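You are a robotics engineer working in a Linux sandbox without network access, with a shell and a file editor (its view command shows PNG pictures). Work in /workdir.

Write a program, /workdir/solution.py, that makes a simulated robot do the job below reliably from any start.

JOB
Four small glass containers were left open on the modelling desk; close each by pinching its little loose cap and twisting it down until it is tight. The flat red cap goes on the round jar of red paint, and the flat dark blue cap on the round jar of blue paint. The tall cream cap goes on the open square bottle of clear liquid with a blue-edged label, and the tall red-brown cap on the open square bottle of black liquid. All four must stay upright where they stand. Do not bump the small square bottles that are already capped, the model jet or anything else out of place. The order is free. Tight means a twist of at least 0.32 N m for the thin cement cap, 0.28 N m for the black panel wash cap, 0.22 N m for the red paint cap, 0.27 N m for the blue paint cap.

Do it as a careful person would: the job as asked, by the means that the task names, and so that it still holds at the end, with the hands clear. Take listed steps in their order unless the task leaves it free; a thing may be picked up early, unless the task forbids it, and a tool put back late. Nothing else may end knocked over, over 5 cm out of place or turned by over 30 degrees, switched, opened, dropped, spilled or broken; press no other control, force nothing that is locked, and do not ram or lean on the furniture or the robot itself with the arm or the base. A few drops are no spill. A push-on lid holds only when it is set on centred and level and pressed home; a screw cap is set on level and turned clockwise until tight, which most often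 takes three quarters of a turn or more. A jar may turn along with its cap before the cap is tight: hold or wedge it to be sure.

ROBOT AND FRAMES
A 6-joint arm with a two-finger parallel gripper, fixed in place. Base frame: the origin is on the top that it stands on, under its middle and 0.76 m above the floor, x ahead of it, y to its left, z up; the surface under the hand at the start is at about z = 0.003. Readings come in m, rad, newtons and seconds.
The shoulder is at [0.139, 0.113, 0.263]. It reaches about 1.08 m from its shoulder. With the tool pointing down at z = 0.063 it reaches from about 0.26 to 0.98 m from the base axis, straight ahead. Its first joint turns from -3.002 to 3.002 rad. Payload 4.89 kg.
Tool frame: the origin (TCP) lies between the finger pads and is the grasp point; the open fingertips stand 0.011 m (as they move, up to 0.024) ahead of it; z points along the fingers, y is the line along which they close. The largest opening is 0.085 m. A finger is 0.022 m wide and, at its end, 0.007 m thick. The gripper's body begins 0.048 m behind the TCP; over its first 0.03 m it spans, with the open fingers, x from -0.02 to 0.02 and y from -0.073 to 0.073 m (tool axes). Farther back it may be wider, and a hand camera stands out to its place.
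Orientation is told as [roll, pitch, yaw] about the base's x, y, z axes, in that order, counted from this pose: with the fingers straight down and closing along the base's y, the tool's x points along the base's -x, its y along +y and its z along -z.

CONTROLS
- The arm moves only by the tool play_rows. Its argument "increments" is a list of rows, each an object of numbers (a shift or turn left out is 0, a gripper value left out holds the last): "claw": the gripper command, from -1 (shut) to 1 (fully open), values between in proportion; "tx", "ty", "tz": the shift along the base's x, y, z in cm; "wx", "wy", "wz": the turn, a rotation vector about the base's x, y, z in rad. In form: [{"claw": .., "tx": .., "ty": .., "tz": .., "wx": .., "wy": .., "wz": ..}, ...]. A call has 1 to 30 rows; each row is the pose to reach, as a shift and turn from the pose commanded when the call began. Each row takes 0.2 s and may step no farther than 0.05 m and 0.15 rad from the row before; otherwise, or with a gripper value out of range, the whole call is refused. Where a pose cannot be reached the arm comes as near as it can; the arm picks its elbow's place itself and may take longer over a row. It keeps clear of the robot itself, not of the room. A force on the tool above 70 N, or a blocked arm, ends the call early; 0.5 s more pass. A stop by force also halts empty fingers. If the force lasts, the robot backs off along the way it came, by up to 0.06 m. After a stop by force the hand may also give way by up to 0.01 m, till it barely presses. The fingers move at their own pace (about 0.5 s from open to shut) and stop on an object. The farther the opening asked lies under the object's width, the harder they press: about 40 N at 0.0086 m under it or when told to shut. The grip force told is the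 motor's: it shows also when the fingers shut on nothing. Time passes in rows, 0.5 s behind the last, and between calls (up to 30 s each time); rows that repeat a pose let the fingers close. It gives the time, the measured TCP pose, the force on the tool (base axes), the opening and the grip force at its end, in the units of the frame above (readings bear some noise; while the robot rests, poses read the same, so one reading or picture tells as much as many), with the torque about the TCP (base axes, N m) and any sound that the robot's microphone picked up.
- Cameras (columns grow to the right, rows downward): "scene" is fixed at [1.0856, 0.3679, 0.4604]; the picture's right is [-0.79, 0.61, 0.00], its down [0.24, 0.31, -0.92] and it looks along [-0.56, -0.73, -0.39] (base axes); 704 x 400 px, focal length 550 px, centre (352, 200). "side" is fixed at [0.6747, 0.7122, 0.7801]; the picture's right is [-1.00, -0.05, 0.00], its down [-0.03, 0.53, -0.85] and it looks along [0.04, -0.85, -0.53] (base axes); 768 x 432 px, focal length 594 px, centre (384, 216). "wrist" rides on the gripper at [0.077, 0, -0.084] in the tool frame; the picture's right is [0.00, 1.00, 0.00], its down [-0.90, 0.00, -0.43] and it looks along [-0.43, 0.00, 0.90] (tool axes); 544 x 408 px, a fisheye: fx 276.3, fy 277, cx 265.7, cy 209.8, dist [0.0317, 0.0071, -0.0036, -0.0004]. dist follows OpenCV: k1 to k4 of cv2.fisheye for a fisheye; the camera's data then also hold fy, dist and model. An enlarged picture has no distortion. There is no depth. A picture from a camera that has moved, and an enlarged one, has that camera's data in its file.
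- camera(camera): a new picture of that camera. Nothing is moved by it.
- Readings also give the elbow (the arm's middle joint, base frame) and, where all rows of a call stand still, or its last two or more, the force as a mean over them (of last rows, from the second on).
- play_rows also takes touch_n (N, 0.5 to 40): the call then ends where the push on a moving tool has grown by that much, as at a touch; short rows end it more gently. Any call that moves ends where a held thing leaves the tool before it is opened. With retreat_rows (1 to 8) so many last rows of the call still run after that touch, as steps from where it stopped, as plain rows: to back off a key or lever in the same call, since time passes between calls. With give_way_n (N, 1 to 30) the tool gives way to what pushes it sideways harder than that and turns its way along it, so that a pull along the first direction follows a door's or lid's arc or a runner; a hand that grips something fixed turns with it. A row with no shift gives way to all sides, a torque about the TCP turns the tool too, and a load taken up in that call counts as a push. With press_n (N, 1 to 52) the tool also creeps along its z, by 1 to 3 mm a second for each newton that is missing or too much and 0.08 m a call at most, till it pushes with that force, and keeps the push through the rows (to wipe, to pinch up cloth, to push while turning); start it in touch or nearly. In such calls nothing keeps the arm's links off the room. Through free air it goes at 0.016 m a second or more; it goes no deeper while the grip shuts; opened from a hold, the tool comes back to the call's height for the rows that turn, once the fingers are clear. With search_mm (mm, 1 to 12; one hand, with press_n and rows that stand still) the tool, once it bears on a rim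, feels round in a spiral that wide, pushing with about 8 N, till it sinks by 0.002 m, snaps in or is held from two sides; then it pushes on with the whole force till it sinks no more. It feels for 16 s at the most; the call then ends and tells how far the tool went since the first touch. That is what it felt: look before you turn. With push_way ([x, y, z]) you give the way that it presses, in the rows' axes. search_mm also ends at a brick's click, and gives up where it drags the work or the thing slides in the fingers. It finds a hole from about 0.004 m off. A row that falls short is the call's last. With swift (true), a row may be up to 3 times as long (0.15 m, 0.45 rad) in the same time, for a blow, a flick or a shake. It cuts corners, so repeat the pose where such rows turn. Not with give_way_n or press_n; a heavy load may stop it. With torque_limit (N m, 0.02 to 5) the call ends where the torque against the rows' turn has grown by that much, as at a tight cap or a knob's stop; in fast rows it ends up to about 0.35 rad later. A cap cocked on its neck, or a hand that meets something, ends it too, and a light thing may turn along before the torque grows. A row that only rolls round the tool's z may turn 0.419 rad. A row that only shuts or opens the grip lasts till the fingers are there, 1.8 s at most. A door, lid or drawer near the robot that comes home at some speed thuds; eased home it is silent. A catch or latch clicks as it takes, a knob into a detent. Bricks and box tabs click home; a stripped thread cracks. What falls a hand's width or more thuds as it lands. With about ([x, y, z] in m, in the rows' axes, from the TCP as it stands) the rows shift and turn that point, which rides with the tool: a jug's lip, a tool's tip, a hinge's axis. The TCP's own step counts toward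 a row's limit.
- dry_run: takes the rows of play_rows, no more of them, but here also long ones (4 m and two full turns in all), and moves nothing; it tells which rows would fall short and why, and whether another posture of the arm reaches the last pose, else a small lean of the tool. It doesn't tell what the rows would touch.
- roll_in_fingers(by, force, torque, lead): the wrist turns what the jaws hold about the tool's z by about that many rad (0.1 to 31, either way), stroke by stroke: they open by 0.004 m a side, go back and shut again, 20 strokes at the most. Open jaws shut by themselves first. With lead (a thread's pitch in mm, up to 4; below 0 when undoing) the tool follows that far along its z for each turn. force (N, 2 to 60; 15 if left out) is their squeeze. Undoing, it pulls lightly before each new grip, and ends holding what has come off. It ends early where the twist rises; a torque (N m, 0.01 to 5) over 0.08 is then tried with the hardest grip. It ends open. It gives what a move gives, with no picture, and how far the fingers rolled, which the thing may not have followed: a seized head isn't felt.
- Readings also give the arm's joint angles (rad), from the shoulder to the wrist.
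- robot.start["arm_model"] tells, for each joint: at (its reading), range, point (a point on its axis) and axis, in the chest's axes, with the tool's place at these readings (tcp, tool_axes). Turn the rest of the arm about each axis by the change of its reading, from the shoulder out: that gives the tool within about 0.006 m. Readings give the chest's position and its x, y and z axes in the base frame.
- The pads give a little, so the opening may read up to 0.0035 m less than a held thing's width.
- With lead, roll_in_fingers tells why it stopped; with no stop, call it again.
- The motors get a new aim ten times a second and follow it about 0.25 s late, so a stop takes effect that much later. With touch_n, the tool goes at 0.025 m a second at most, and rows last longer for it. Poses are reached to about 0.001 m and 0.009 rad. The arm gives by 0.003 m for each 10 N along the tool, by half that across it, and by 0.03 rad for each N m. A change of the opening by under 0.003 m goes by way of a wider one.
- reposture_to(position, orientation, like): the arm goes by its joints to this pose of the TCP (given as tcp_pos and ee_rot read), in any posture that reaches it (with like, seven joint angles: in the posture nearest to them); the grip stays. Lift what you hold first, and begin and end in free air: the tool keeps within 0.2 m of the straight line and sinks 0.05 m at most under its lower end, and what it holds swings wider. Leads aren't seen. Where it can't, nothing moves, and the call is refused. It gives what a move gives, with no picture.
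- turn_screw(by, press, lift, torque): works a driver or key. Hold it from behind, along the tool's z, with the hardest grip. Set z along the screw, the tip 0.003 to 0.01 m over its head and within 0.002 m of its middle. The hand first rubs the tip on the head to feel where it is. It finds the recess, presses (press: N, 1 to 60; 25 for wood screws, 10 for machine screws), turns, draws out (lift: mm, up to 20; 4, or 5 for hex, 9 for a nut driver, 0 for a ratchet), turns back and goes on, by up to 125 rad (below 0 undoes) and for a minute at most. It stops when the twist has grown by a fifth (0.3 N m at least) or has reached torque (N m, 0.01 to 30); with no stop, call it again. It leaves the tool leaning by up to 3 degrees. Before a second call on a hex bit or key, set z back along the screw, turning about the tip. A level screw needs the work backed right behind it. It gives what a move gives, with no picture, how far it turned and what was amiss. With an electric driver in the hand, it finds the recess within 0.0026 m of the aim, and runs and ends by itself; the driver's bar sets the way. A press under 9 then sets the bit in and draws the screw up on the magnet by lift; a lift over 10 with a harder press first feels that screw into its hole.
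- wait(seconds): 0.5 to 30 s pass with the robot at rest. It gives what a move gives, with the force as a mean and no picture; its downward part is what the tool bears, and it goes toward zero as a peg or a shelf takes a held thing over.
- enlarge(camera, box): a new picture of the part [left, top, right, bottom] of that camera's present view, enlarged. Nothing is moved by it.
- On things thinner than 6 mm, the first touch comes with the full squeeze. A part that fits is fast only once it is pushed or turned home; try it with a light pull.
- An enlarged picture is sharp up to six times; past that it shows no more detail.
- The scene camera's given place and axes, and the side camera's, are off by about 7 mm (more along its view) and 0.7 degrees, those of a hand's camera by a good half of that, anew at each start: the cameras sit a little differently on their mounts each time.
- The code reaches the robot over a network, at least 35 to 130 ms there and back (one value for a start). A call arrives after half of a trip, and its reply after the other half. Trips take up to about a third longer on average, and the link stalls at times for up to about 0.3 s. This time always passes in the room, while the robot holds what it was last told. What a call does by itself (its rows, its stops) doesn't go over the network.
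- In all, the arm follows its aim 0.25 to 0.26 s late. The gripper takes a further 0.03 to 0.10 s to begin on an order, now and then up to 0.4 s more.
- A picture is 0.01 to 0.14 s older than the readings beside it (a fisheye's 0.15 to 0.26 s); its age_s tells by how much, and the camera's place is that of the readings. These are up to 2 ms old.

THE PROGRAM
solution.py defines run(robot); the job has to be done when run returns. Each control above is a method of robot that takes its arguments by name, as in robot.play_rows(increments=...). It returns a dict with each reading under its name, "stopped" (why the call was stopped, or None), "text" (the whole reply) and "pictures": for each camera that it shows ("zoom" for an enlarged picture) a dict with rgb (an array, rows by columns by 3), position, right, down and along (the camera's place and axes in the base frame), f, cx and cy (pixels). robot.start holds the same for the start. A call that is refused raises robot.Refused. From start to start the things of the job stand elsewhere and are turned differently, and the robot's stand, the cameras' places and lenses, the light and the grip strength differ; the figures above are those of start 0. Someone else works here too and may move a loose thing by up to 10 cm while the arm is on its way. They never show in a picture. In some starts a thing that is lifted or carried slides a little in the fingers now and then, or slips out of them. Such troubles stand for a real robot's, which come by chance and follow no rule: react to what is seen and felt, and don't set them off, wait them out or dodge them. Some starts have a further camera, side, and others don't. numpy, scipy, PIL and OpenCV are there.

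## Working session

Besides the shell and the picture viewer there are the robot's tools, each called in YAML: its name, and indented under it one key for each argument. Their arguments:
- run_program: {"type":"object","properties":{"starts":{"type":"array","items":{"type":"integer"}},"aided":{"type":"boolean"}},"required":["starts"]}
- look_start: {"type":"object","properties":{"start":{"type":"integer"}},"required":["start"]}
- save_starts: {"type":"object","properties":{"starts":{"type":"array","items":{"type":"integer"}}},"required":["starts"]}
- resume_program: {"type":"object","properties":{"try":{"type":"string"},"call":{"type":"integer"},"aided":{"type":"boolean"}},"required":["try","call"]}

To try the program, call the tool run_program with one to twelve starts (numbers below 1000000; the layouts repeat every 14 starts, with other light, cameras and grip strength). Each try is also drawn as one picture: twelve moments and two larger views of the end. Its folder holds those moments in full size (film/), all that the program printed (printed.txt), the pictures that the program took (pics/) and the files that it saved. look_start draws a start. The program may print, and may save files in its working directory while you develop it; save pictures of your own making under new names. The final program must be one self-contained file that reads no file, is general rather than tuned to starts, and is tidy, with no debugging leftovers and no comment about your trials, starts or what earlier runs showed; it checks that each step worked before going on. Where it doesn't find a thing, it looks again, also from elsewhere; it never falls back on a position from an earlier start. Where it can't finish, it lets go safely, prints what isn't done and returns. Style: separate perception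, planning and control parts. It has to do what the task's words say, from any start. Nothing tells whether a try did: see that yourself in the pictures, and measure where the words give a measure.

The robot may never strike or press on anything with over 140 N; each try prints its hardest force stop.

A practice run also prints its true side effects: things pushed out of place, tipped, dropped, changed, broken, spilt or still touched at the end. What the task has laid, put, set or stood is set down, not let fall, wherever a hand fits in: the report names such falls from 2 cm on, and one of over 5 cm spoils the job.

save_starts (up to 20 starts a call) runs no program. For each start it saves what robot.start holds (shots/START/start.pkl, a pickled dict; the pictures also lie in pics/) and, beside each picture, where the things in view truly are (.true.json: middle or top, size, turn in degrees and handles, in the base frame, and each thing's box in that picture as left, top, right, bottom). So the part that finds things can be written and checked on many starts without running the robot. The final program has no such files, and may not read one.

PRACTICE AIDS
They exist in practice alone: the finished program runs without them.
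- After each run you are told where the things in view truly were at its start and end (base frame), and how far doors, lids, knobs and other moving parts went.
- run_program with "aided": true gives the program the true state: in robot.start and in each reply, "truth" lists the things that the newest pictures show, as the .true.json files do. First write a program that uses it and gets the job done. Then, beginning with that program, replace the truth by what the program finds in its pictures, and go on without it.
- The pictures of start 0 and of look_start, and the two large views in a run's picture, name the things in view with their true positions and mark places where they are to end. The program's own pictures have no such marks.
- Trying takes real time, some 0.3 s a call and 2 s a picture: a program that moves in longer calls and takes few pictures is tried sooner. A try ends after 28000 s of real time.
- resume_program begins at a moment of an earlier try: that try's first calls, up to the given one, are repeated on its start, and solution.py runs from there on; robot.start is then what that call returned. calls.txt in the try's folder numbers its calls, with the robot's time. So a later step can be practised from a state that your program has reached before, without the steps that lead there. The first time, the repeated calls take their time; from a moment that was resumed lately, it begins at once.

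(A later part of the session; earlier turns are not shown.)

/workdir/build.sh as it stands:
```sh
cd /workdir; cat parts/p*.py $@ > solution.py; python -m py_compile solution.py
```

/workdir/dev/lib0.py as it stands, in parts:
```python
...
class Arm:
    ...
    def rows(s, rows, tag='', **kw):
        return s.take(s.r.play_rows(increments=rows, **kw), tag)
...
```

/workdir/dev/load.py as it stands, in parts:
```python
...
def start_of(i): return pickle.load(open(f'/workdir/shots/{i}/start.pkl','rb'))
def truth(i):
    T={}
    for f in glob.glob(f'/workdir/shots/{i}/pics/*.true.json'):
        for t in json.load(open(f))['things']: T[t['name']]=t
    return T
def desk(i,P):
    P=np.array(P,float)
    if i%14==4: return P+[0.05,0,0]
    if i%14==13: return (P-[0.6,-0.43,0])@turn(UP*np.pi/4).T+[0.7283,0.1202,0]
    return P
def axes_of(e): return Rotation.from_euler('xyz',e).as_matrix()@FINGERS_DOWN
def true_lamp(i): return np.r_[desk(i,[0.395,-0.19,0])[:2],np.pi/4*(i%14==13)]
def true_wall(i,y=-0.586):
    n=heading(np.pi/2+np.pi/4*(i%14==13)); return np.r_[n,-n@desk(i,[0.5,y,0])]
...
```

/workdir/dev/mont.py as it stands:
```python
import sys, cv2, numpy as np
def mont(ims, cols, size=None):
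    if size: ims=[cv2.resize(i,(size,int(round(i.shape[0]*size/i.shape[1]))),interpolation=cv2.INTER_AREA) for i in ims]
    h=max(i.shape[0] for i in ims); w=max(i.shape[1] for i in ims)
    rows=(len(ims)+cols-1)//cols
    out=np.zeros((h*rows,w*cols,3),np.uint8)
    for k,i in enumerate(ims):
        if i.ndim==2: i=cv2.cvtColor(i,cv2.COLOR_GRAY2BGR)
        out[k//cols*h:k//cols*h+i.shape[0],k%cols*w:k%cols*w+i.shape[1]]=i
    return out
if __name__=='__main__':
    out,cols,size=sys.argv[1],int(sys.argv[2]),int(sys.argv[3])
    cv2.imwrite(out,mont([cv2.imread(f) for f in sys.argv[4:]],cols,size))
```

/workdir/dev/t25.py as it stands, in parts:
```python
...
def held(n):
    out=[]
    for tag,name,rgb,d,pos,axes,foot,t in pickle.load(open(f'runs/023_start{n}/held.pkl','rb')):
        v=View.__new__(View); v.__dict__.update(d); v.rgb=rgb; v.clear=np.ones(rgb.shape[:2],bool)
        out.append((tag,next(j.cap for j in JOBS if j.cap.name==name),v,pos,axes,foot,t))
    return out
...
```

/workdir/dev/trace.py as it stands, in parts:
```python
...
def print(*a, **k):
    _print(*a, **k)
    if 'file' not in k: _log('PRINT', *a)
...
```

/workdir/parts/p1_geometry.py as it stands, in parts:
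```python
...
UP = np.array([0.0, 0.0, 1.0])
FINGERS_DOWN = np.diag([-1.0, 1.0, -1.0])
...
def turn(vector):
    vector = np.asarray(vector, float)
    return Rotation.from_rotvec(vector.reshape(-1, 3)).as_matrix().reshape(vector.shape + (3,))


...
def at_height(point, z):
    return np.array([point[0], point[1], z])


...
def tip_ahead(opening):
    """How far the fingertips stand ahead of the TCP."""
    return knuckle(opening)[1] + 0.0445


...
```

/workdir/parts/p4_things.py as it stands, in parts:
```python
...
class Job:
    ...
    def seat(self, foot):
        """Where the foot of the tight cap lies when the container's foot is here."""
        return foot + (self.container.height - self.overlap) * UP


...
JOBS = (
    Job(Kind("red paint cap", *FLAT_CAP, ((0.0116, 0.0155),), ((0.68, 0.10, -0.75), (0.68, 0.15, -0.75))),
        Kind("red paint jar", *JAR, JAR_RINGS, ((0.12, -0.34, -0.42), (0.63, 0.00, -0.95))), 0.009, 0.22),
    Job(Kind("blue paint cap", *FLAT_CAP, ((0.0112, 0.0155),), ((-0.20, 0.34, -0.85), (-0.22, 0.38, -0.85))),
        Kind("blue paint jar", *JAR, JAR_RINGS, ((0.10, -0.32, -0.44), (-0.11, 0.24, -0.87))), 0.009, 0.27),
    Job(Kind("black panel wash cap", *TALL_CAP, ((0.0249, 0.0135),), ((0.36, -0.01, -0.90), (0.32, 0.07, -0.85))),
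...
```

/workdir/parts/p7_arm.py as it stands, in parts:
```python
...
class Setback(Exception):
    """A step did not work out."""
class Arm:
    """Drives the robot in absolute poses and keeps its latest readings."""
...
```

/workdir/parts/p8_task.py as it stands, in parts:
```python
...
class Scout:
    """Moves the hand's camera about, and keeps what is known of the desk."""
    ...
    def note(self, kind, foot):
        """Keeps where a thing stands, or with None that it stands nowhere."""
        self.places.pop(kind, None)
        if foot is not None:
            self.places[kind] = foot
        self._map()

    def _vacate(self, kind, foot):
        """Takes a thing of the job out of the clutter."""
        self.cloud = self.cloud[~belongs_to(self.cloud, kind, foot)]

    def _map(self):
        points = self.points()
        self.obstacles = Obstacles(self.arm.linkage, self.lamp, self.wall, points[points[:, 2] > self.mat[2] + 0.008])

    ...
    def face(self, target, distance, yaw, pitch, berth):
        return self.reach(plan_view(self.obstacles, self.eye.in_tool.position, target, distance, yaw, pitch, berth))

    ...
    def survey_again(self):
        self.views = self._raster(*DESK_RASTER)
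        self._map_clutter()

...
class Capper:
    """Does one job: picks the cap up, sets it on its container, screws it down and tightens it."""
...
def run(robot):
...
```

```bash
cd /workdir && cat > dev/mock.py <<'E'
import sys; sys.path.insert(0,'/workdir/dev')
from load import *
class Refused(Exception): pass
class Fake:
    Refused=Refused
    def __init__(s,n,faults):
        s.start=start_of(n); s.p=np.array(s.start['tcp_pos']); s.R=axes_of(s.start['ee_rot']); s.w=0.085
        T=truth(n); s.at={}
        for j in JOBS:
            for k in (j.cap,j.container): s.at[k]=at_height(T[k.name]['centre'],T[k.name]['foot_top_z'][0])
        s.ang={j:0.0 for j in JOBS}; s.held=None; s.faults=faults; s.n=0; s.tight={j:0 for j in JOBS}
    def fault(s,name):
        if s.faults.get(name,0)>0: s.faults[name]-=1; print('   FAULT',name); return True
    def over(s,j): return np.linalg.norm((s.at[j.cap]-s.at[j.container])[:2])<0.006
    def pen(s):
        if s.held:
            j,h=s.held; f=s.p+s.R@h; s.at[j.cap]=f.copy()
            floor=j.seat(s.at[j.container])[2]+0.004*(1-min(s.ang[j],6)/6) if s.over(j) else 0.004
            s.at[j.cap][2]=max(f[2],floor); return max(floor-f[2],0),j
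        if s.w<0.005:
            tip=s.p+s.R@(tip_ahead(0)*UP)
            for j in JOBS:
                if np.linalg.norm((tip-s.at[j.cap])[:2])<0.02: return max(s.at[j.cap][2]+j.cap.height-tip[2],0),j
        return 0,None
    def play_rows(s,increments,touch_n=None,torque_limit=None,**o):
        s.n+=1; assert 1<=len(increments)<=30,len(increments)
        p0,R0=s.p.copy(),s.R.copy(); last=np.zeros(6); stop=None; rows=[]
        for r in increments:
            v=np.array([r[k] for k in('tx','ty','tz','wx','wy','wz')])*[.01,.01,.01,1,1,1]; rows.append(v)
            assert np.linalg.norm((v-last)[:3])<=0.05 and np.linalg.norm((v-last)[3:])<=0.15,(v,last); last=v
        w=(increments[0]['claw']+1)/2*0.085
        if s.held and w>2*s.held[0].cap.radius:
            j=s.held[0]; s.held=None
            if not s.over(j): s.at[j.cap][2]=0.004
        if not s.held:
            was=s.w; s.w=w
            for j in JOBS:
                h=s.R.T@(s.at[j.cap]-s.p)
                if w<2*j.cap.radius<was and np.linalg.norm(h[:2])<0.02 and 0<h[2]<0.045 and not s.fault('miss'): s.held=j,h; s.w=2*j.cap.radius
        last=np.zeros(6)
        for v in rows:
            s.p,s.R=p0+v[:3],turn(v[3:])@R0
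            pen,j=s.pen()
            if s.held and pen==0 and s.at[j.cap][2]>0.08 and s.fault('slip'):
                s.at[j.cap][2]=0.004; s.held=None; s.w=0; stop='held thing left'; break
            if touch_n and pen>0: stop='touch'
            if pen>0.03 and s.fault('force'): stop='force'
            if torque_limit and pen>0:
                s.ang[j]+=last[5]-v[5]
                if v[5]<0 and s.ang[j]<0.3 and s.fault('stall'): stop='torque'; s.ang[j]=0
                if s.ang[j]>6:
                    s.ang[j]=6
                    if s.held or not s.fault('spin'): stop='torque'; s.tight[j]=max(s.tight[j],torque_limit)
            last=v
            if stop: s.p=s.p+pen*UP; break
        pen,_=s.pen()
        return dict(tcp_pos=s.p+pen*UP,ee_rot=Rotation.from_matrix(s.R@FINGERS_DOWN).as_euler('xyz'),force=[0,0,pen/0.55e-3],width=s.w,stopped=stop)
def go(n,faults):
    f=Fake(n,faults)
    def survey(s):
        s.lamp=true_lamp(n); s.wall=true_wall(n); s.mat=desk(n,[0.7,-0.2,0.004]); s.cloud=np.load(glob.glob(f'/workdir/runs/023_start{n}/cloud.npy')[0]).astype(float); s._map()
    def locate(s,k):
        if f.fault('lost'): s.note(k,None); raise Setback('lost')
        s.face(f.at[k],0.2,0.0,0.0,0.02); s._vacate(k,f.at[k]); s.note(k,f.at[k].copy()); return s.places[k]
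    def confirm(s,k,within):
        if k.shoulder>0.03 and f.fault('move'): f.at[k]=f.at[k]+[0.004,0,0]
        return f.at[k].copy() if np.linalg.norm(f.at[k]-s.places[k])<within else s.locate(k)
    Scout.survey=Scout.survey_again=survey; Scout.locate=locate; Scout.confirm=confirm
    Arm._flex=lambda s,p,a,pv: np.r_[0,0,0.55e-3,0,0,0]
    run(f); print('calls',f.n,'tight',[round(v,3) for v in f.tight.values()],'held',f.held, 'z',f.p[2].round(3))
if __name__=='__main__':
    go(int(sys.argv[1]),{a.split('=')[0]:int(a.split('=')[1]) for a in sys.argv[2:]})
E
(time python dev/mock.py 0) 2>&1 | tail -20 | head -c 3000; python dev/mock.py 8 miss=1 slip=1 stall=3 force=1 spin=2 move=2 lost=1 2>&1 | tail -32 | head -c 3000
```

```text
Traceback (most recent call last):
  File "/workdir/dev/mock.py", line 72, in <module>
    go(int(sys.argv[1]),{a.split('=')[0]:int(a.split('=')[1]) for a in sys.argv[2:]})
    ~~^^^^^^^^^^^^^^^^^^^^^^^^^^^^^^^^^^^^^^^^^^^^^^^^^^^^^^^^^^^^^^^^^^^^^^^^^^^^^^^
  File "/workdir/dev/mock.py", line 59, in go
    f=Fake(n,faults)
  File "/workdir/dev/mock.py", line 10, in __init__
    for k in (j.cap,j.container): s.at[k]=at_height(T[k.name]['centre'],T[k.name]['foot_top_z'][0])
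                                                    ~^^^^^^^^
KeyError: 'red paint cap'

real	0m0.354s
user	0m0.524s
sys	0m0.024s
Traceback (most recent call last):
  File "/workdir/dev/mock.py", line 72, in <module>
    go(int(sys.argv[1]),{a.split('=')[0]:int(a.split('=')[1]) for a in sys.argv[2:]})
    ~~^^^^^^^^^^^^^^^^^^^^^^^^^^^^^^^^^^^^^^^^^^^^^^^^^^^^^^^^^^^^^^^^^^^^^^^^^^^^^^^
  File "/workdir/dev/mock.py", line 59, in go
    f=Fake(n,faults)
  File "/workdir/dev/mock.py", line 10, in __init__
    for k in (j.cap,j.container): s.at[k]=at_height(T[k.name]['centre'],T[k.name]['foot_top_z'][0])
                                                    ~^^^^^^^^
KeyError: 'red paint cap'
```

```bash
cd /workdir && python - <<'E'
s=open('dev/mock.py').read()
s=s.replace("T=truth(n); s.at={}","T=pickle.load(open(f'/workdir/data/{n}.pkl','rb'))[1]; T={**truth(n),**(T if isinstance(T,dict) else {})}; s.at={}")
open('dev/mock.py','w').write(s)
E
(time python dev/mock.py 0) 2>&1 | tail -20 | head -c 3000; python dev/mock.py 8 miss=1 slip=1 stall=3 force=1 spin=2 move=2 lost=1 2>&1 | tail -32 | head -c 3000
```

```text
red paint jar: closed and tight
blue paint jar: closed and tight
black panel wash: closed and tight
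thin cement: closed and tight
calls 293 tight [0.292, 0.292, 0.36, 0.4] held None z 0.284

real	1m8.114s
user	1m8.122s
sys	0m0.135s
   FAULT lost
   FAULT miss
thin cement: the fingers did not close on the thin cement cap
   FAULT slip
thin cement: a move was cut short (held thing left)
   FAULT move
thin cement: the thin cement has been moved
   FAULT move
thin cement: the thin cement has been moved
   FAULT stall
   FAULT stall
thin cement: the thin cement cap does not go over the neck
   FAULT stall
   FAULT force
   FAULT spin
   FAULT spin
red paint jar: closed and tight
blue paint jar: closed and tight
black panel wash: closed and tight
thin cement: closed and tight
calls 337 tight [0.292, 0.292, 0.36, 0.335] held None z 0.283
```

```bash
cd /workdir && sh build.sh dev/trace.py
free -m
```

```text
               total        used        free      shared  buff/cache   available
Mem:            3984         355        3474          13         386        3629
Swap:              0           0           0
```

run_program:
  starts: [43,49,53,54,44,47,55,46,48,51]
  aided: true

```text
start 43: the program crashed; ended at 336 s after 132 calls; force stops 0; side effects: red paint/cap is still touched; picture: runs/027_start43/film.png
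truly, at the start (base frame, m): black panel wash middle [0.772, -0.445, 0.028], turned -167.0 degrees; thin cement middle [0.698, -0.439, 0.028], turned -98.0 degrees; red paint jar middle [0.66, -0.354, 0.024], turned 23.0 degrees; blue paint jar middle [0.834, -0.456, 0.024], turned -48.0 degrees; grey panel wash middle [0.6, -0.43, 0.028], turned -150.0 degrees; desk lamp shade middle [0.395, -0.19, 0.283], turned to 0.0 degrees (shut 0.0, open 45.0); port wing middle [0.567, -0.087, 0.072], turned -138.0 degrees; masking marker middle [0.343, -0.073, 0.009], turned -180.0 degrees; cockpit canopy middle [0.64, -0.045, 0.012], turned 172.0 degrees; lid middle [0.293, -0.093, 0.009], turned 179.0 degrees; port tailplane middle [0.519, -0.177, 0.061], turned to 0.0 degrees (shut 0.0, open 16.0); port wheel middle [0.613, -0.144, 0.035], turned -150.0 degrees; model jet middle [0.686, -0.16, 0.075], turned -150.0 degrees; missile pylon middle [0.72, -0.105, 0.031], turned -136.0 degrees; work mat middle [0.679, -0.148, 0.004], turned 180.0 degrees
truly, at the end (base frame, m): black panel wash middle [0.772, -0.445, 0.028], turned -167.0 degrees; thin cement middle [0.698, -0.439, 0.028], turned -98.0 degrees; red paint jar middle [0.66, -0.354, 0.024], turned 23.0 degrees; blue paint jar middle [0.834, -0.456, 0.024], turned -48.0 degrees; grey panel wash middle [0.6, -0.43, 0.028], turned -150.0 degrees; red paint cap middle [0.651, -0.372, 0.12], turned -65.0 degrees; grey panel wash cap middle [0.6, -0.43, 0.056], turned -150.0 degrees; starboard wing middle [0.69, -0.299, 0.072], turned 18.0 degrees; starboard tailplane middle [0.589, -0.296, 0.061], turned to 0.0 degrees (shut 0.0, open 16.0); quick cement cap middle [0.65, -0.53, 0.053], turned 180.0 degrees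; copper wire middle [0.581, -0.532, 0.061], turned -176.0 degrees; quick cement middle [0.65, -0.53, 0.025], turned 180.0 degrees; portion cup middle [0.584, -0.532, 0.044], turned 180.0 degrees; portion cup middle [0.584, -0.532, 0.041], turned 180.0 degrees; portion cup middle [0.584, -0.532, 0.038], turned 180.0 degrees; thin cement cap middle [0.711, -0.52, 0.013], turned -180.0 degrees
truly, parts that move: desk lamp shade turns from 0 (shut) to 45 (open) degrees: 0 at the start, 0 to 0 on the way, 0 at the end; port tailplane turns from 0 (shut) to 16 (open) degrees: 0 at the start, 0 to 0 on the way, 0 at the end; starboard tailplane turns from 0 (shut) to 16 (open) degrees: 0 at the start, 0 to 0 on the way, 0 at the end; turntable plate turns from 0 (shut) to 360 (open) degrees: -0 at the start, -0 to -0 on the way, 0 at the end; port wing spar turns from 48 (shut) to 0 (open) degrees: 0 at the start, 0 to 0 on the way, 0 at the end; speaker key slides from 0 (shut) to 2 (open) mm: -0 at the start, -0 to -0 on the way, -0 at the end; airbrush trigger slides from 0 (shut) to 3 (open) mm: -0 at the start, -0 to -0 on the way, -0 at the end
Traceback (most recent call last):
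  File "solution.py", line 1641, in run
    try: _run(_Spy(robot))
         ~~~~^^^^^^^^^^^^^
  File "solution.py", line 1562, in run
    close_all(troubles)
    ~~~~~~~~~^^^^^^^^^^
  File "solution.py", line 1553, in close_all
    troubles[capper] = capper.close()
                       ~~~~~~~~~~~~^^
  File "solution.py", line 1534, in close
    self._set_on()
    ~~~~~~~~~~~~^^
  File "solution.py", line 1599, in g
    r = f(*a, **k); after(r, *a); return r
  File "solution.py", line 1394, in _set_on
    hand.hover(stance, rim, self.container)
    ~~~~~~~~~~^^^^^^^^^^^^^^^^^^^^^^^^^^^^^
  File "solution.py", line 1599, in g
    r = f(*a, **k); after(r, *a); return r
                    ~~~~~^^^^^^^
  File "solution.py", line 1630, in _held
    s.arm.call('camera', camera='wrist'); t = _T[c.cap.name]
    ^^^^^
AttributeError: 'NoneType' object has no attribute 'arm'

start 49: the program crashed; ended at 285 s after 130 calls; force stops 0; side effects: thin cement/cap is still touched; picture: runs/027_start49/film.png
truly, at the start (base frame, m): black panel wash middle [0.734, -0.383, 0.028], turned -16.0 degrees; thin cement middle [0.638, -0.358, 0.028], turned 170.0 degrees; red paint jar middle [0.533, -0.39, 0.024], turned -147.0 degrees; blue paint jar middle [0.89, -0.33, 0.024], turned 180.0 degrees; grey panel wash middle [0.6, -0.43, 0.028], turned -150.0 degrees; desk lamp shade middle [0.395, -0.19, 0.283], turned to 0.0 degrees (shut 0.0, open 45.0); desk lamp arm middle [0.204, -0.402, 0.309], turned to 0.0 degrees (shut 0.0, open 75.0); pipette middle [0.444, -0.444, 0.039], turned 135.0 degrees; pipette middle [0.449, -0.461, 0.036], turned -90.0 degrees; pipette middle [0.449, -0.443, 0.031], turned 107.0 degrees; pipette middle [0.444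, -0.457, 0.026], turned -93.0 degrees; pipette middle [0.442, -0.469, 0.036], turned -92.0 degrees; pipette middle [0.453, -0.481, 0.033], turned -89.0 degrees; pipette middle [0.445, -0.45, 0.027], turned -93.0 degrees; pipette middle [0.442, -0.487, 0.029], turned -97.0 degrees; pipette middle [0.439, -0.462, 0.019], turned -92.0 degrees
truly, at the end (base frame, m): black panel wash middle [0.734, -0.383, 0.028], turned -16.0 degrees; thin cement middle [0.638, -0.358, 0.028], turned 170.0 degrees; red paint jar middle [0.533, -0.39, 0.024], turned -147.0 degrees; blue paint jar middle [0.89, -0.33, 0.024], turned 180.0 degrees; grey panel wash middle [0.6, -0.43, 0.028], turned -150.0 degrees; thin cement cap middle [0.665, -0.339, 0.127], turned 130.0 degrees; starboard wing middle [0.69, -0.298, 0.072], turned 18.0 degrees; starboard tailplane middle [0.589, -0.296, 0.061], turned to 0.0 degrees (shut 0.0, open 16.0); grey panel wash cap middle [0.6, -0.43, 0.056], turned -150.0 degrees; model jet middle [0.686, -0.159, 0.075], turned -150.0 degrees; turntable plate middle [0.697, -0.162, 0.02], turned to -0.0 degrees (shut 0.0, open 360.0); quick cement cap middle [0.65, -0.53, 0.053], turned -180.0 degrees; port wheel middle [0.613, -0.144, 0.035], turned -150.0 degrees; work mat middle [0.679, -0.148, 0.004], turned 180.0 degrees; copper wire middle [0.581, -0.532, 0.061], turned -176.0 degrees; port tailplane middle [0.519, -0.177, 0.061], turned to 0.0 degrees (shut 0.0, open 16.0)
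truly, parts that move: desk lamp shade turns from 0 (shut) to 45 (open) degrees: 0 at the start, 0 to 0 on the way, 0 at the end; desk lamp arm turns from 0 (shut) to 75 (open) degrees: 0 at the start, 0 to 0 on the way, 0 at the end; port tailplane turns from 0 (shut) to 16 (open) degrees: 0 at the start, 0 to 0 on the way, 0 at the end; starboard tailplane turns from 0 (shut) to 16 (open) degrees: 0 at the start, 0 to 0 on the way, 0 at the end; turntable plate turns from 0 (shut) to 360 (open) degrees: -0 at the start, -0 to -0 on the way, -0 at the end; port wing spar turns from 48 (shut) to 0 (open) degrees: 0 at the start, 0 to 0 on the way, 0 at the end; airbrush trigger slides from 0 (shut) to 3 (open) mm: -0 at the start, -0 to -0 on the way, -0 at the end; speaker key slides from 0 (shut) to 2 (open) mm: -0 at the start, -0 to -0 on the way, -0 at the end
Traceback (most recent call last):
  File "solution.py", line 1641, in run
    try: _run(_Spy(robot))
         ~~~~^^^^^^^^^^^^^
  File "solution.py", line 1562, in run
    close_all(troubles)
    ~~~~~~~~~^^^^^^^^^^
  File "solution.py", line 1553, in close_all
    troubles[capper] = capper.close()
                       ~~~~~~~~~~~~^^
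  File "solution.py", line 1534, in close
    self._set_on()
    ~~~~~~~~~~~~^^
  File "solution.py", line 1599, in g
    r = f(*a, **k); after(r, *a); return r
  File "solution.py", line 1394, in _set_on
    hand.hover(stance, rim, self.container)
    ~~~~~~~~~~^^^^^^^^^^^^^^^^^^^^^^^^^^^^^
  File "solution.py", line 1599, in g
    r = f(*a, **k); after(r, *a); return r
                    ~~~~~^^^^^^^
  File "solution.py", line 1630, in _held
    s.arm.call('camera', camera='wrist'); t = _T[c.cap.name]
    ^^^^^
AttributeError: 'NoneType' object has no attribute 'arm'

start 53: the program crashed; ended at 302 s after 137 calls; force stops 0; side effects: thin cement/cap is still touched; picture: runs/027_start53/film.png
truly, at the start (base frame, m): black panel wash middle [0.792, -0.356, 0.028], turned -176.0 degrees; thin cement middle [0.659, -0.44, 0.028], turned -3.0 degrees; red paint jar middle [0.615, -0.368, 0.024], turned -30.0 degrees; blue paint jar middle [0.89, -0.33, 0.024], turned 180.0 degrees; grey panel wash middle [0.6, -0.43, 0.028], turned -150.0 degrees; port wing middle [0.567, -0.087, 0.072], turned -138.0 degrees; desk lamp shade middle [0.395, -0.19, 0.283], turned to 0.0 degrees (shut 0.0, open 45.0); cockpit canopy middle [0.64, -0.045, 0.012], turned 172.0 degrees; port tailplane middle [0.519, -0.177, 0.061], turned to 0.0 degrees (shut 0.0, open 16.0); port wheel middle [0.613, -0.144, 0.035], turned -150.0 degrees; masking marker middle [0.343, -0.073, 0.009], turned -180.0 degrees; model jet middle [0.686, -0.16, 0.075], turned -150.0 degrees; missile pylon middle [0.72, -0.105, 0.031], turned -136.0 degrees; lid middle [0.293, -0.093, 0.009], turned 179.0 degrees; work mat middle [0.679, -0.148, 0.004], turned 180.0 degrees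; turntable plate middle [0.697, -0.162, 0.02], turned to -0.0 degrees (shut 0.0, open 360.0)
truly, at the end (base frame, m): black panel wash middle [0.792, -0.356, 0.028], turned -176.0 degrees; thin cement middle [0.659, -0.44, 0.028], turned -3.0 degrees; red paint jar middle [0.615, -0.368, 0.024], turned -30.0 degrees; blue paint jar middle [0.89, -0.33, 0.024], turned 180.0 degrees; grey panel wash middle [0.6, -0.43, 0.028], turned -150.0 degrees; thin cement cap middle [0.671, -0.41, 0.128], turned 160.0 degrees; grey panel wash cap middle [0.6, -0.43, 0.056], turned -150.0 degrees; starboard wing middle [0.69, -0.299, 0.072], turned 18.0 degrees; starboard tailplane middle [0.589, -0.296, 0.061], turned to 0.0 degrees (shut 0.0, open 16.0); quick cement cap middle [0.65, -0.53, 0.053], turned 180.0 degrees; copper wire middle [0.581, -0.532, 0.061], turned -176.0 degrees; quick cement middle [0.65, -0.53, 0.025], turned 180.0 degrees; decal softener cap middle [0.78, -0.53, 0.053], turned 180.0 degrees; portion cup middle [0.584, -0.532, 0.044], turned 180.0 degrees; portion cup middle [0.584, -0.532, 0.041], turned 180.0 degrees; portion cup middle [0.584, -0.532, 0.038], turned 180.0 degrees
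truly, parts that move: desk lamp shade turns from 0 (shut) to 45 (open) degrees: 0 at the start, 0 to 0 on the way, 0 at the end; port tailplane turns from 0 (shut) to 16 (open) degrees: 0 at the start, 0 to 0 on the way, 0 at the end; turntable plate turns from 0 (shut) to 360 (open) degrees: -0 at the start, -0 to -0 on the way, -0 at the end; starboard tailplane turns from 0 (shut) to 16 (open) degrees: 0 at the start, 0 to 0 on the way, 0 at the end; port wing spar turns from 48 (shut) to 0 (open) degrees: 0 at the start, 0 to 0 on the way, 0 at the end; speaker key slides from 0 (shut) to 2 (open) mm: -0 at the start, -0 to -0 on the way, -0 at the end; airbrush trigger slides from 0 (shut) to 3 (open) mm: -0 at the start, -0 to -0 on the way, -0 at the end
Traceback (most recent call last):
  File "solution.py", line 1641, in run
    try: _run(_Spy(robot))
         ~~~~^^^^^^^^^^^^^
  File "solution.py", line 1562, in run
    close_all(troubles)
    ~~~~~~~~~^^^^^^^^^^
  File "solution.py", line 1553, in close_all
    troubles[capper] = capper.close()
                       ~~~~~~~~~~~~^^
  File "solution.py", line 1534, in close
    self._set_on()
    ~~~~~~~~~~~~^^
  File "solution.py", line 1599, in g
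    r = f(*a, **k); after(r, *a); return r
  File "solution.py", line 1394, in _set_on
    hand.hover(stance, rim, self.container)
    ~~~~~~~~~~^^^^^^^^^^^^^^^^^^^^^^^^^^^^^
  File "solution.py", line 1599, in g
    r = f(*a, **k); after(r, *a); return r
                    ~~~~~^^^^^^^
  File "solution.py", line 1630, in _held
    s.arm.call('camera', camera='wrist'); t = _T[c.cap.name]
    ^^^^^
AttributeError: 'NoneType' object has no attribute 'arm'

start 54: the program crashed; ended at 296 s after 132 calls; force stops 0; side effects: thin cement/cap is still touched; picture: runs/027_start54/film.png
truly, at the start (base frame, m): black panel wash middle [0.774, -0.375, 0.028], turned 13.0 degrees; thin cement middle [0.628, -0.357, 0.028], turned 154.0 degrees; red paint jar middle [0.748, -0.455, 0.024], turned 73.0 degrees; blue paint jar middle [0.89, -0.33, 0.024], turned 180.0 degrees; grey panel wash middle [0.6, -0.43, 0.028], turned -150.0 degrees; port wing middle [0.567, -0.087, 0.072], turned -138.0 degrees; desk lamp shade middle [0.395, -0.19, 0.283], turned to 0.0 degrees (shut 0.0, open 45.0); cockpit canopy middle [0.64, -0.045, 0.012], turned 172.0 degrees; port tailplane middle [0.519, -0.177, 0.061], turned to 0.0 degrees (shut 0.0, open 16.0); masking marker middle [0.343, -0.073, 0.009], turned -180.0 degrees; port wheel middle [0.613, -0.144, 0.035], turned -150.0 degrees; model jet middle [0.686, -0.16, 0.075], turned -150.0 degrees; missile pylon middle [0.72, -0.105, 0.031], turned -136.0 degrees; lid middle [0.293, -0.093, 0.009], turned 179.0 degrees; work mat middle [0.679, -0.148, 0.004], turned 180.0 degrees; turntable plate middle [0.697, -0.162, 0.02], turned to -0.0 degrees (shut 0.0, open 360.0)
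truly, at the end (base frame, m): black panel wash middle [0.774, -0.375, 0.028], turned 13.0 degrees; thin cement middle [0.628, -0.357, 0.028], turned 154.0 degrees; red paint jar middle [0.748, -0.455, 0.024], turned 73.0 degrees; blue paint jar middle [0.89, -0.33, 0.024], turned 180.0 degrees; grey panel wash middle [0.6, -0.43, 0.028], turned -150.0 degrees; thin cement cap middle [0.656, -0.34, 0.127], turned 125.0 degrees; starboard wing middle [0.69, -0.299, 0.072], turned 18.0 degrees; starboard tailplane middle [0.589, -0.296, 0.061], turned to 0.0 degrees (shut 0.0, open 16.0); grey panel wash cap middle [0.6, -0.43, 0.056], turned -150.0 degrees; model jet middle [0.686, -0.16, 0.075], turned -150.0 degrees; turntable plate middle [0.697, -0.162, 0.02], turned to -0.0 degrees (shut 0.0, open 360.0); quick cement cap middle [0.65, -0.53, 0.053], turned 180.0 degrees; paint turntable middle [0.697, -0.162, 0.009], turned 180.0 degrees; port wheel middle [0.613, -0.144, 0.035], turned -150.0 degrees; port tailplane middle [0.519, -0.177, 0.061], turned to 0.0 degrees (shut 0.0, open 16.0); copper wire middle [0.581, -0.532, 0.061], turned -176.0 degrees
truly, parts that move: desk lamp shade turns from 0 (shut) to 45 (open) degrees: 0 at the start, 0 to 0 on the way, 0 at the end; port tailplane turns from 0 (shut) to 16 (open) degrees: 0 at the start, 0 to 0 on the way, 0 at the end; turntable plate turns from 0 (shut) to 360 (open) degrees: -0 at the start, -0 to -0 on the way, -0 at the end; starboard tailplane turns from 0 (shut) to 16 (open) degrees: 0 at the start, 0 to 0 on the way, 0 at the end; port wing spar turns from 48 (shut) to 0 (open) degrees: 0 at the start, 0 to 0 on the way, 0 at the end; airbrush trigger slides from 0 (shut) to 3 (open) mm: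 -0 at the start, -0 to -0 on the way, -0 at the end; speaker key slides from 0 (shut) to 2 (open) mm: -0 at the start, -0 to -0 on the way, -0 at the end; starboard wing spar turns from 48 (shut) to 0 (open) degrees: 0 at the start, 0 to 0 on the way, 0 at the end
Traceback (most recent call last):
  File "solution.py", line 1641, in run
    try: _run(_Spy(robot))
         ~~~~^^^^^^^^^^^^^
  File "solution.py", line 1562, in run
    close_all(troubles)
    ~~~~~~~~~^^^^^^^^^^
  File "solution.py", line 1553, in close_all
    troubles[capper] = capper.close()
                       ~~~~~~~~~~~~^^
  File "solution.py", line 1534, in close
    self._set_on()
    ~~~~~~~~~~~~^^
  File "solution.py", line 1599, in g
    r = f(*a, **k); after(r, *a); return r
  File "solution.py", line 1394, in _set_on
    hand.hover(stance, rim, self.container)
    ~~~~~~~~~~^^^^^^^^^^^^^^^^^^^^^^^^^^^^^
  File "solution.py", line 1599, in g
    r = f(*a, **k); after(r, *a); return r
                    ~~~~~^^^^^^^
  File "solution.py", line 1630, in _held
    s.arm.call('camera', camera='wrist'); t = _T[c.cap.name]
    ^^^^^
AttributeError: 'NoneType' object has no attribute 'arm'

start 44: the program crashed; ended at 560 s after 241 calls; force stops 0; side effects: thin cement/cap is still touched; picture: runs/027_start44/film.png
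truly, at the start (base frame, m): black panel wash middle [0.735, -0.45, 0.028], turned -29.0 degrees; thin cement middle [0.831, -0.459, 0.028], turned 71.0 degrees; red paint jar middle [0.782, -0.384, 0.024], turned 73.0 degrees; blue paint jar middle [0.89, -0.33, 0.024], turned 180.0 degrees; grey panel wash middle [0.6, -0.43, 0.028], turned -150.0 degrees; desk lamp shade middle [0.395, -0.19, 0.283], turned to 0.0 degrees (shut 0.0, open 45.0); port tailplane middle [0.519, -0.177, 0.061], turned to 0.0 degrees (shut 0.0, open 16.0); starboard tailplane middle [0.589, -0.296, 0.061], turned to 0.0 degrees (shut 0.0, open 16.0); port wing middle [0.567, -0.087, 0.072], turned -138.0 degrees; desk lamp arm middle [0.204, -0.402, 0.309], turned to 0.0 degrees (shut 0.0, open 75.0); starboard wing middle [0.69, -0.298, 0.072], turned 18.0 degrees; model jet middle [0.686, -0.159, 0.075], turned -150.0 degrees; grey panel wash cap middle [0.6, -0.43, 0.056], turned -150.0 degrees; pipette middle [0.449, -0.443, 0.031], turned 107.0 degrees; pipette middle [0.444, -0.444, 0.039], turned 135.0 degrees; pipette middle [0.445, -0.45, 0.027], turned -93.0 degrees
truly, at the end (base frame, m): black panel wash middle [0.735, -0.45, 0.028], turned -29.0 degrees; thin cement middle [0.831, -0.459, 0.028], turned 71.0 degrees; red paint jar middle [0.782, -0.384, 0.024], turned 73.0 degrees; blue paint jar middle [0.89, -0.33, 0.024], turned 180.0 degrees; grey panel wash middle [0.6, -0.43, 0.028], turned -150.0 degrees; thin cement cap middle [0.806, -0.443, 0.131], turned -124.0 degrees; lacquer thinner cap middle [0.85, -0.526, 0.103], turned -180.0 degrees; decal softener cap middle [0.78, -0.53, 0.053], turned -180.0 degrees; airbrush cleaner cap middle [0.902, -0.526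, 0.103], turned -180.0 degrees; lacquer thinner middle [0.85, -0.526, 0.05], turned 180.0 degrees; mixing cup middle [0.895, -0.423, 0.028], turned 180.0 degrees; decal softener middle [0.78, -0.53, 0.025], turned 180.0 degrees; airbrush cleaner middle [0.902, -0.526, 0.05], turned 180.0 degrees; levelling thinner cap middle [0.978, -0.432, 0.165], turned -138.0 degrees; quick cement cap middle [0.65, -0.53, 0.053], turned -180.0 degrees; levelling thinner middle [0.978, -0.432, 0.087], turned -138.0 degrees
truly, parts that move: desk lamp shade turns from 0 (shut) to 45 (open) degrees: 0 at the start, 0 to 0 on the way, 0 at the end; port tailplane turns from 0 (shut) to 16 (open) degrees: 0 at the start, 0 to 0 on the way, 0 at the end; starboard tailplane turns from 0 (shut) to 16 (open) degrees: 0 at the start, 0 to 0 on the way, 0 at the end; desk lamp arm turns from 0 (shut) to 75 (open) degrees: 0 at the start, 0 to 0 on the way, 0 at the end; turntable plate turns from 0 (shut) to 360 (open) degrees: -0 at the start, -0 to -0 on the way, -0 at the end; port wing spar turns from 48 (shut) to 0 (open) degrees: 0 at the start, 0 to 0 on the way, 0 at the end; airbrush trigger slides from 0 (shut) to 3 (open) mm: -0 at the start, -0 to -0 on the way, -0 at the end; speaker key slides from 0 (shut) to 2 (open) mm: -0 at the start, -0 to -0 on the way, -0 at the end
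Traceback (most recent call last):
  File "solution.py", line 1641, in run
    try: _run(_Spy(robot))
         ~~~~^^^^^^^^^^^^^
  File "solution.py", line 1562, in run
    close_all(troubles)
    ~~~~~~~~~^^^^^^^^^^
  File "solution.py", line 1553, in close_all
    troubles[capper] = capper.close()
                       ~~~~~~~~~~~~^^
  File "solution.py", line 1534, in close
    self._set_on()
    ~~~~~~~~~~~~^^
  File "solution.py", line 1599, in g
    r = f(*a, **k); after(r, *a); return r
  File "solution.py", line 1394, in _set_on
    hand.hover(stance, rim, self.container)
    ~~~~~~~~~~^^^^^^^^^^^^^^^^^^^^^^^^^^^^^
  File "solution.py", line 1599, in g
    r = f(*a, **k); after(r, *a); return r
                    ~~~~~^^^^^^^
  File "solution.py", line 1630, in _held
    s.arm.call('camera', camera='wrist'); t = _T[c.cap.name]
    ^^^^^
AttributeError: 'NoneType' object has no attribute 'arm'

start 47: the program crashed; ended at 311 s after 136 calls; force stops 0; side effects: red paint/cap is still touched; picture: runs/027_start47/film.png
truly, at the start (base frame, m): black panel wash middle [0.523, -0.403, 0.028], turned 1.0 degrees; thin cement middle [0.83, -0.393, 0.028], turned -163.0 degrees; red paint jar middle [0.733, -0.351, 0.024], turned 38.0 degrees; blue paint jar middle [0.89, -0.33, 0.024], turned 180.0 degrees; grey panel wash middle [0.6, -0.43, 0.028], turned -150.0 degrees; port wing middle [0.567, -0.087, 0.072], turned -138.0 degrees; port wing spar middle [0.603, -0.113, 0.072], turned to 0.0 degrees (shut 48.0, open 0.0); cockpit canopy middle [0.64, -0.044, 0.012], turned 172.0 degrees; missile pylon middle [0.72, -0.105, 0.031], turned -136.0 degrees; port wheel middle [0.613, -0.144, 0.035], turned -150.0 degrees; model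 jet middle [0.686, -0.159, 0.075], turned -150.0 degrees; red paint cap middle [0.8, -0.04, 0.012], turned 180.0 degrees; port tailplane middle [0.519, -0.177, 0.061], turned to 0.0 degrees (shut 0.0, open 16.0); work mat middle [0.679, -0.148, 0.004], turned 180.0 degrees; turntable plate middle [0.697, -0.162, 0.02], turned to -0.0 degrees (shut 0.0, open 360.0); paint turntable middle [0.697, -0.162, 0.009], turned -180.0 degrees
truly, at the end (base frame, m): black panel wash middle [0.523, -0.403, 0.028], turned 1.0 degrees; thin cement middle [0.83, -0.393, 0.028], turned -163.0 degrees; red paint jar middle [0.733, -0.351, 0.024], turned 38.0 degrees; blue paint jar middle [0.89, -0.33, 0.024], turned 180.0 degrees; grey panel wash middle [0.6, -0.43, 0.028], turned -150.0 degrees; red paint cap middle [0.748, -0.35, 0.12], turned 76.0 degrees; starboard wing middle [0.69, -0.298, 0.072], turned 18.0 degrees; starboard wing spar middle [0.685, -0.254, 0.072], turned to 0.0 degrees (shut 48.0, open 0.0); starboard tailplane middle [0.589, -0.296, 0.061], turned to 0.0 degrees (shut 0.0, open 16.0); grey panel wash cap middle [0.6, -0.43, 0.056], turned -150.0 degrees; mixing cup middle [0.895, -0.423, 0.028], turned 180.0 degrees; decal softener cap middle [0.78, -0.53, 0.053], turned -180.0 degrees; lacquer thinner cap middle [0.85, -0.526, 0.103], turned -180.0 degrees; blue paint cap middle [0.85, -0.22, 0.012], turned -180.0 degrees; model jet middle [0.686, -0.159, 0.075], turned -150.0 degrees; airbrush stand middle [0.967, -0.35, 0.039], turned -180.0 degrees
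truly, parts that move: port wing spar turns from 48 (shut) to 0 (open) degrees: 0 at the start, 0 to 0 on the way, 0 at the end; port tailplane turns from 0 (shut) to 16 (open) degrees: 0 at the start, 0 to 0 on the way, 0 at the end; turntable plate turns from 0 (shut) to 360 (open) degrees: -0 at the start, -0 to -0 on the way, -0 at the end; desk lamp shade turns from 0 (shut) to 45 (open) degrees: 0 at the start, 0 to 0 on the way, 0 at the end; starboard tailplane turns from 0 (shut) to 16 (open) degrees: 0 at the start, 0 to 0 on the way, 0 at the end; airbrush trigger slides from 0 (shut) to 3 (open) mm: -0 at the start, -0 to -0 on the way, -0 at the end; speaker key slides from 0 (shut) to 2 (open) mm: -0 at the start, -0 to -0 on the way, -0 at the end; starboard wing spar turns from 48 (shut) to 0 (open) degrees: 0 at the start, 0 to 0 on the way, 0 at the end
Traceback (most recent call last):
  File "solution.py", line 1641, in run
    try: _run(_Spy(robot))
         ~~~~^^^^^^^^^^^^^
  File "solution.py", line 1562, in run
    close_all(troubles)
    ~~~~~~~~~^^^^^^^^^^
  File "solution.py", line 1553, in close_all
    troubles[capper] = capper.close()
                       ~~~~~~~~~~~~^^
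  File "solution.py", line 1534, in close
    self._set_on()
    ~~~~~~~~~~~~^^
  File "solution.py", line 1599, in g
    r = f(*a, **k); after(r, *a); return r
  File "solution.py", line 1394, in _set_on
    hand.hover(stance, rim, self.container)
    ~~~~~~~~~~^^^^^^^^^^^^^^^^^^^^^^^^^^^^^
  File "solution.py", line 1599, in g
    r = f(*a, **k); after(r, *a); return r
                    ~~~~~^^^^^^^
  File "solution.py", line 1630, in _held
    s.arm.call('camera', camera='wrist'); t = _T[c.cap.name]
    ^^^^^
AttributeError: 'NoneType' object has no attribute 'arm'

start 55: the program crashed; ended at 289 s after 140 calls; force stops 0; side effects: thin cement/cap is still touched; picture: runs/027_start55/film.png
truly, at the start (base frame, m): black panel wash middle [0.8, 0.261, 0.028], turned -167.0 degrees; thin cement middle [0.842, 0.203, 0.028], turned -175.0 degrees; red paint jar middle [0.658, 0.091, 0.024], turned -23.0 degrees; blue paint jar middle [0.863, 0.396, 0.024], turned -135.0 degrees; grey panel wash middle [0.728, 0.12, 0.028], turned -105.0 degrees; desk lamp shade middle [0.413, 0.145, 0.283], turned to 0.0 degrees (shut 0.0, open 45.0); desk lamp arm middle [0.429, -0.14, 0.309], turned to 0.0 degrees (shut 0.0, open 75.0); sponge middle [0.286, -0.004, 0.019]; lid middle [0.273, 0.142, 0.009], turned -136.0 degrees; masking marker middle [0.294, 0.191, 0.009], turned -135.0 degrees; sanding block middle [0.382, 0.064, 0.011], turned -45.0 degrees
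truly, at the end (base frame, m): black panel wash middle [0.8, 0.261, 0.028], turned -167.0 degrees; thin cement middle [0.842, 0.203, 0.028], turned -175.0 degrees; red paint jar middle [0.658, 0.091, 0.024], turned -23.0 degrees; blue paint jar middle [0.863, 0.396, 0.024], turned -135.0 degrees; grey panel wash middle [0.728, 0.12, 0.028], turned -105.0 degrees; thin cement cap middle [0.821, 0.185, 0.13], turned -50.0 degrees; quick cement cap middle [0.834, 0.085, 0.053], turned -135.0 degrees; grey panel wash cap middle [0.728, 0.12, 0.056], turned -105.0 degrees; decal softener cap middle [0.926, 0.177, 0.053], turned -135.0 degrees; quick cement middle [0.834, 0.085, 0.025], turned -135.0 degrees; copper wire middle [0.787, 0.035, 0.061], turned -131.0 degrees; lacquer thinner cap middle [0.973, 0.229, 0.103], turned -135.0 degrees; decal softener middle [0.926, 0.177, 0.025], turned -135.0 degrees; starboard wing middle [0.699, 0.277, 0.072], turned 63.0 degrees; portion cup middle [0.789, 0.037, 0.044], turned -135.0 degrees; portion cup middle [0.789, 0.037, 0.041], turned -135.0 degrees
truly, parts that move: desk lamp shade turns from 0 (shut) to 45 (open) degrees: 0 at the start, 0 to 0 on the way, 0 at the end; desk lamp arm turns from 0 (shut) to 75 (open) degrees: 0 at the start, 0 to 0 on the way, 0 at the end; port tailplane turns from 0 (shut) to 16 (open) degrees: 0 at the start, 0 to 0 on the way, 0 at the end; starboard tailplane turns from 0 (shut) to 16 (open) degrees: 0 at the start, 0 to 0 on the way, 0 at the end; turntable plate turns from 0 (shut) to 360 (open) degrees: -0 at the start, -0 to -0 on the way, -0 at the end; port wing spar turns from 48 (shut) to 0 (open) degrees: 0 at the start, 0 to 0 on the way, 0 at the end; airbrush trigger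 slides from 0 (shut) to 3 (open) mm: -0 at the start, -0 to -0 on the way, -0 at the end; speaker key slides from 0 (shut) to 2 (open) mm: -0 at the start, -0 to -0 on the way, -0 at the end
Traceback (most recent call last):
  File "solution.py", line 1641, in run
    try: _run(_Spy(robot))
         ~~~~^^^^^^^^^^^^^
  File "solution.py", line 1562, in run
    close_all(troubles)
    ~~~~~~~~~^^^^^^^^^^
  File "solution.py", line 1553, in close_all
    troubles[capper] = capper.close()
                       ~~~~~~~~~~~~^^
  File "solution.py", line 1534, in close
    self._set_on()
    ~~~~~~~~~~~~^^
  File "solution.py", line 1599, in g
    r = f(*a, **k); after(r, *a); return r
  File "solution.py", line 1394, in _set_on
    hand.hover(stance, rim, self.container)
    ~~~~~~~~~~^^^^^^^^^^^^^^^^^^^^^^^^^^^^^
  File "solution.py", line 1599, in g
    r = f(*a, **k); after(r, *a); return r
                    ~~~~~^^^^^^^
  File "solution.py", line 1630, in _held
    s.arm.call('camera', camera='wrist'); t = _T[c.cap.name]
    ^^^^^
AttributeError: 'NoneType' object has no attribute 'arm'

start 46: the program crashed; ended at 293 s after 130 calls; force stops 0; side effects: thin cement/cap is still touched; picture: runs/027_start46/film.png
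truly, at the start (base frame, m): black panel wash middle [0.677, -0.354, 0.028], turned -159.0 degrees; thin cement middle [0.818, -0.352, 0.028], turned -160.0 degrees; red paint jar middle [0.767, -0.444, 0.024], turned 127.0 degrees; blue paint jar middle [0.838, -0.427, 0.024], turned 170.0 degrees; grey panel wash middle [0.65, -0.43, 0.028], turned -150.0 degrees; desk lamp arm middle [0.254, -0.402, 0.309], turned to 0.0 degrees (shut 0.0, open 75.0); desk lamp shade middle [0.445, -0.19, 0.283], turned to 0.0 degrees (shut 0.0, open 45.0); pipette middle [0.494, -0.444, 0.039], turned 135.0 degrees; pipette middle [0.499, -0.461, 0.036], turned -90.0 degrees; pipette middle [0.492, -0.469, 0.036], turned -92.0 degrees; pipette middle [0.499, -0.443, 0.031], turned 107.0 degrees; pipette middle [0.503, -0.481, 0.033], turned -89.0 degrees; pipette middle [0.495, -0.45, 0.027], turned -93.0 degrees; pipette middle [0.494, -0.457, 0.026], turned -93.0 degrees; pipette middle [0.492, -0.487, 0.029], turned -97.0 degrees; pipette middle [0.494, -0.472, 0.029], turned -96.0 degrees
truly, at the end (base frame, m): black panel wash middle [0.677, -0.354, 0.028], turned -159.0 degrees; thin cement middle [0.818, -0.352, 0.028], turned -160.0 degrees; red paint jar middle [0.767, -0.444, 0.024], turned 127.0 degrees; blue paint jar middle [0.838, -0.427, 0.024], turned 170.0 degrees; grey panel wash middle [0.65, -0.43, 0.028], turned -150.0 degrees; thin cement cap middle [0.807, -0.377, 0.13], turned -25.0 degrees; starboard wing middle [0.74, -0.298, 0.072], turned 18.0 degrees; starboard wing spar middle [0.735, -0.254, 0.072], turned to 0.0 degrees (shut 48.0, open 0.0); decal softener cap middle [0.83, -0.53, 0.053], turned -180.0 degrees; lacquer thinner cap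 middle [0.9, -0.526, 0.103], turned -180.0 degrees; grey panel wash cap middle [0.65, -0.43, 0.056], turned -150.0 degrees; mixing cup middle [0.945, -0.423, 0.028], turned 180.0 degrees; decal softener middle [0.83, -0.53, 0.025], turned 180.0 degrees; quick cement cap middle [0.7, -0.53, 0.053], turned -180.0 degrees; lacquer thinner middle [0.9, -0.526, 0.05], turned 180.0 degrees; starboard tailplane middle [0.639, -0.296, 0.061], turned to 0.0 degrees (shut 0.0, open 16.0)
truly, parts that move: desk lamp arm turns from 0 (shut) to 75 (open) degrees: 0 at the start, 0 to 0 on the way, 0 at the end; desk lamp shade turns from 0 (shut) to 45 (open) degrees: 0 at the start, 0 to 0 on the way, 0 at the end; port tailplane turns from 0 (shut) to 16 (open) degrees: 0 at the start, 0 to 0 on the way, 0 at the end; starboard tailplane turns from 0 (shut) to 16 (open) degrees: 0 at the start, 0 to 0 on the way, 0 at the end; turntable plate turns from 0 (shut) to 360 (open) degrees: -0 at the start, -0 to -0 on the way, -0 at the end; port wing spar turns from 48 (shut) to 0 (open) degrees: 0 at the start, 0 to 0 on the way, 0 at the end; airbrush trigger slides from 0 (shut) to 3 (open) mm: -0 at the start, -0 to -0 on the way, -0 at the end; starboard wing spar turns from 48 (shut) to 0 (open) degrees: 0 at the start, 0 to 0 on the way, 0 at the end
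Traceback (most recent call last):
  File "solution.py", line 1641, in run
    try: _run(_Spy(robot))
         ~~~~^^^^^^^^^^^^^
  File "solution.py", line 1562, in run
    close_all(troubles)
    ~~~~~~~~~^^^^^^^^^^
  File "solution.py", line 1553, in close_all
    troubles[capper] = capper.close()
                       ~~~~~~~~~~~~^^
  File "solution.py", line 1534, in close
    self._set_on()
    ~~~~~~~~~~~~^^
  File "solution.py", line 1599, in g
    r = f(*a, **k); after(r, *a); return r
  File "solution.py", line 1394, in _set_on
    hand.hover(stance, rim, self.container)
    ~~~~~~~~~~^^^^^^^^^^^^^^^^^^^^^^^^^^^^^
  File "solution.py", line 1599, in g
    r = f(*a, **k); after(r, *a); return r
                    ~~~~~^^^^^^^
  File "solution.py", line 1630, in _held
    s.arm.call('camera', camera='wrist'); t = _T[c.cap.name]
    ^^^^^
AttributeError: 'NoneType' object has no attribute 'arm'

start 48: the program crashed; ended at 303 s after 135 calls; force stops 0; side effects: thin cement/cap is still touched; picture: runs/027_start48/film.png
truly, at the start (base frame, m): black panel wash middle [0.723, -0.425, 0.028], turned -47.0 degrees; thin cement middle [0.826, -0.404, 0.028], turned 42.0 degrees; red paint jar middle [0.668, -0.357, 0.024], turned 99.0 degrees; blue paint jar middle [0.883, -0.356, 0.024], turned -91.0 degrees; grey panel wash middle [0.6, -0.43, 0.028], turned -150.0 degrees; red paint cap middle [0.8, -0.04, 0.012], turned 180.0 degrees; cockpit canopy middle [0.64, -0.044, 0.012], turned 172.0 degrees; missile pylon middle [0.72, -0.105, 0.031], turned -136.0 degrees; fine brush middle [0.915, -0.078, 0.006], turned 179.0 degrees; port wing middle [0.567, -0.087, 0.072], turned -138.0 degrees; black panel wash cap middle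 [0.87, -0.12, 0.018], turned 180.0 degrees; work mat middle [0.679, -0.148, 0.004], turned 180.0 degrees; turntable plate middle [0.697, -0.162, 0.02], turned to -0.0 degrees (shut 0.0, open 360.0); port wheel middle [0.613, -0.144, 0.035], turned -150.0 degrees; paint turntable middle [0.697, -0.162, 0.009], turned -180.0 degrees; model jet middle [0.686, -0.159, 0.075], turned -150.0 degrees
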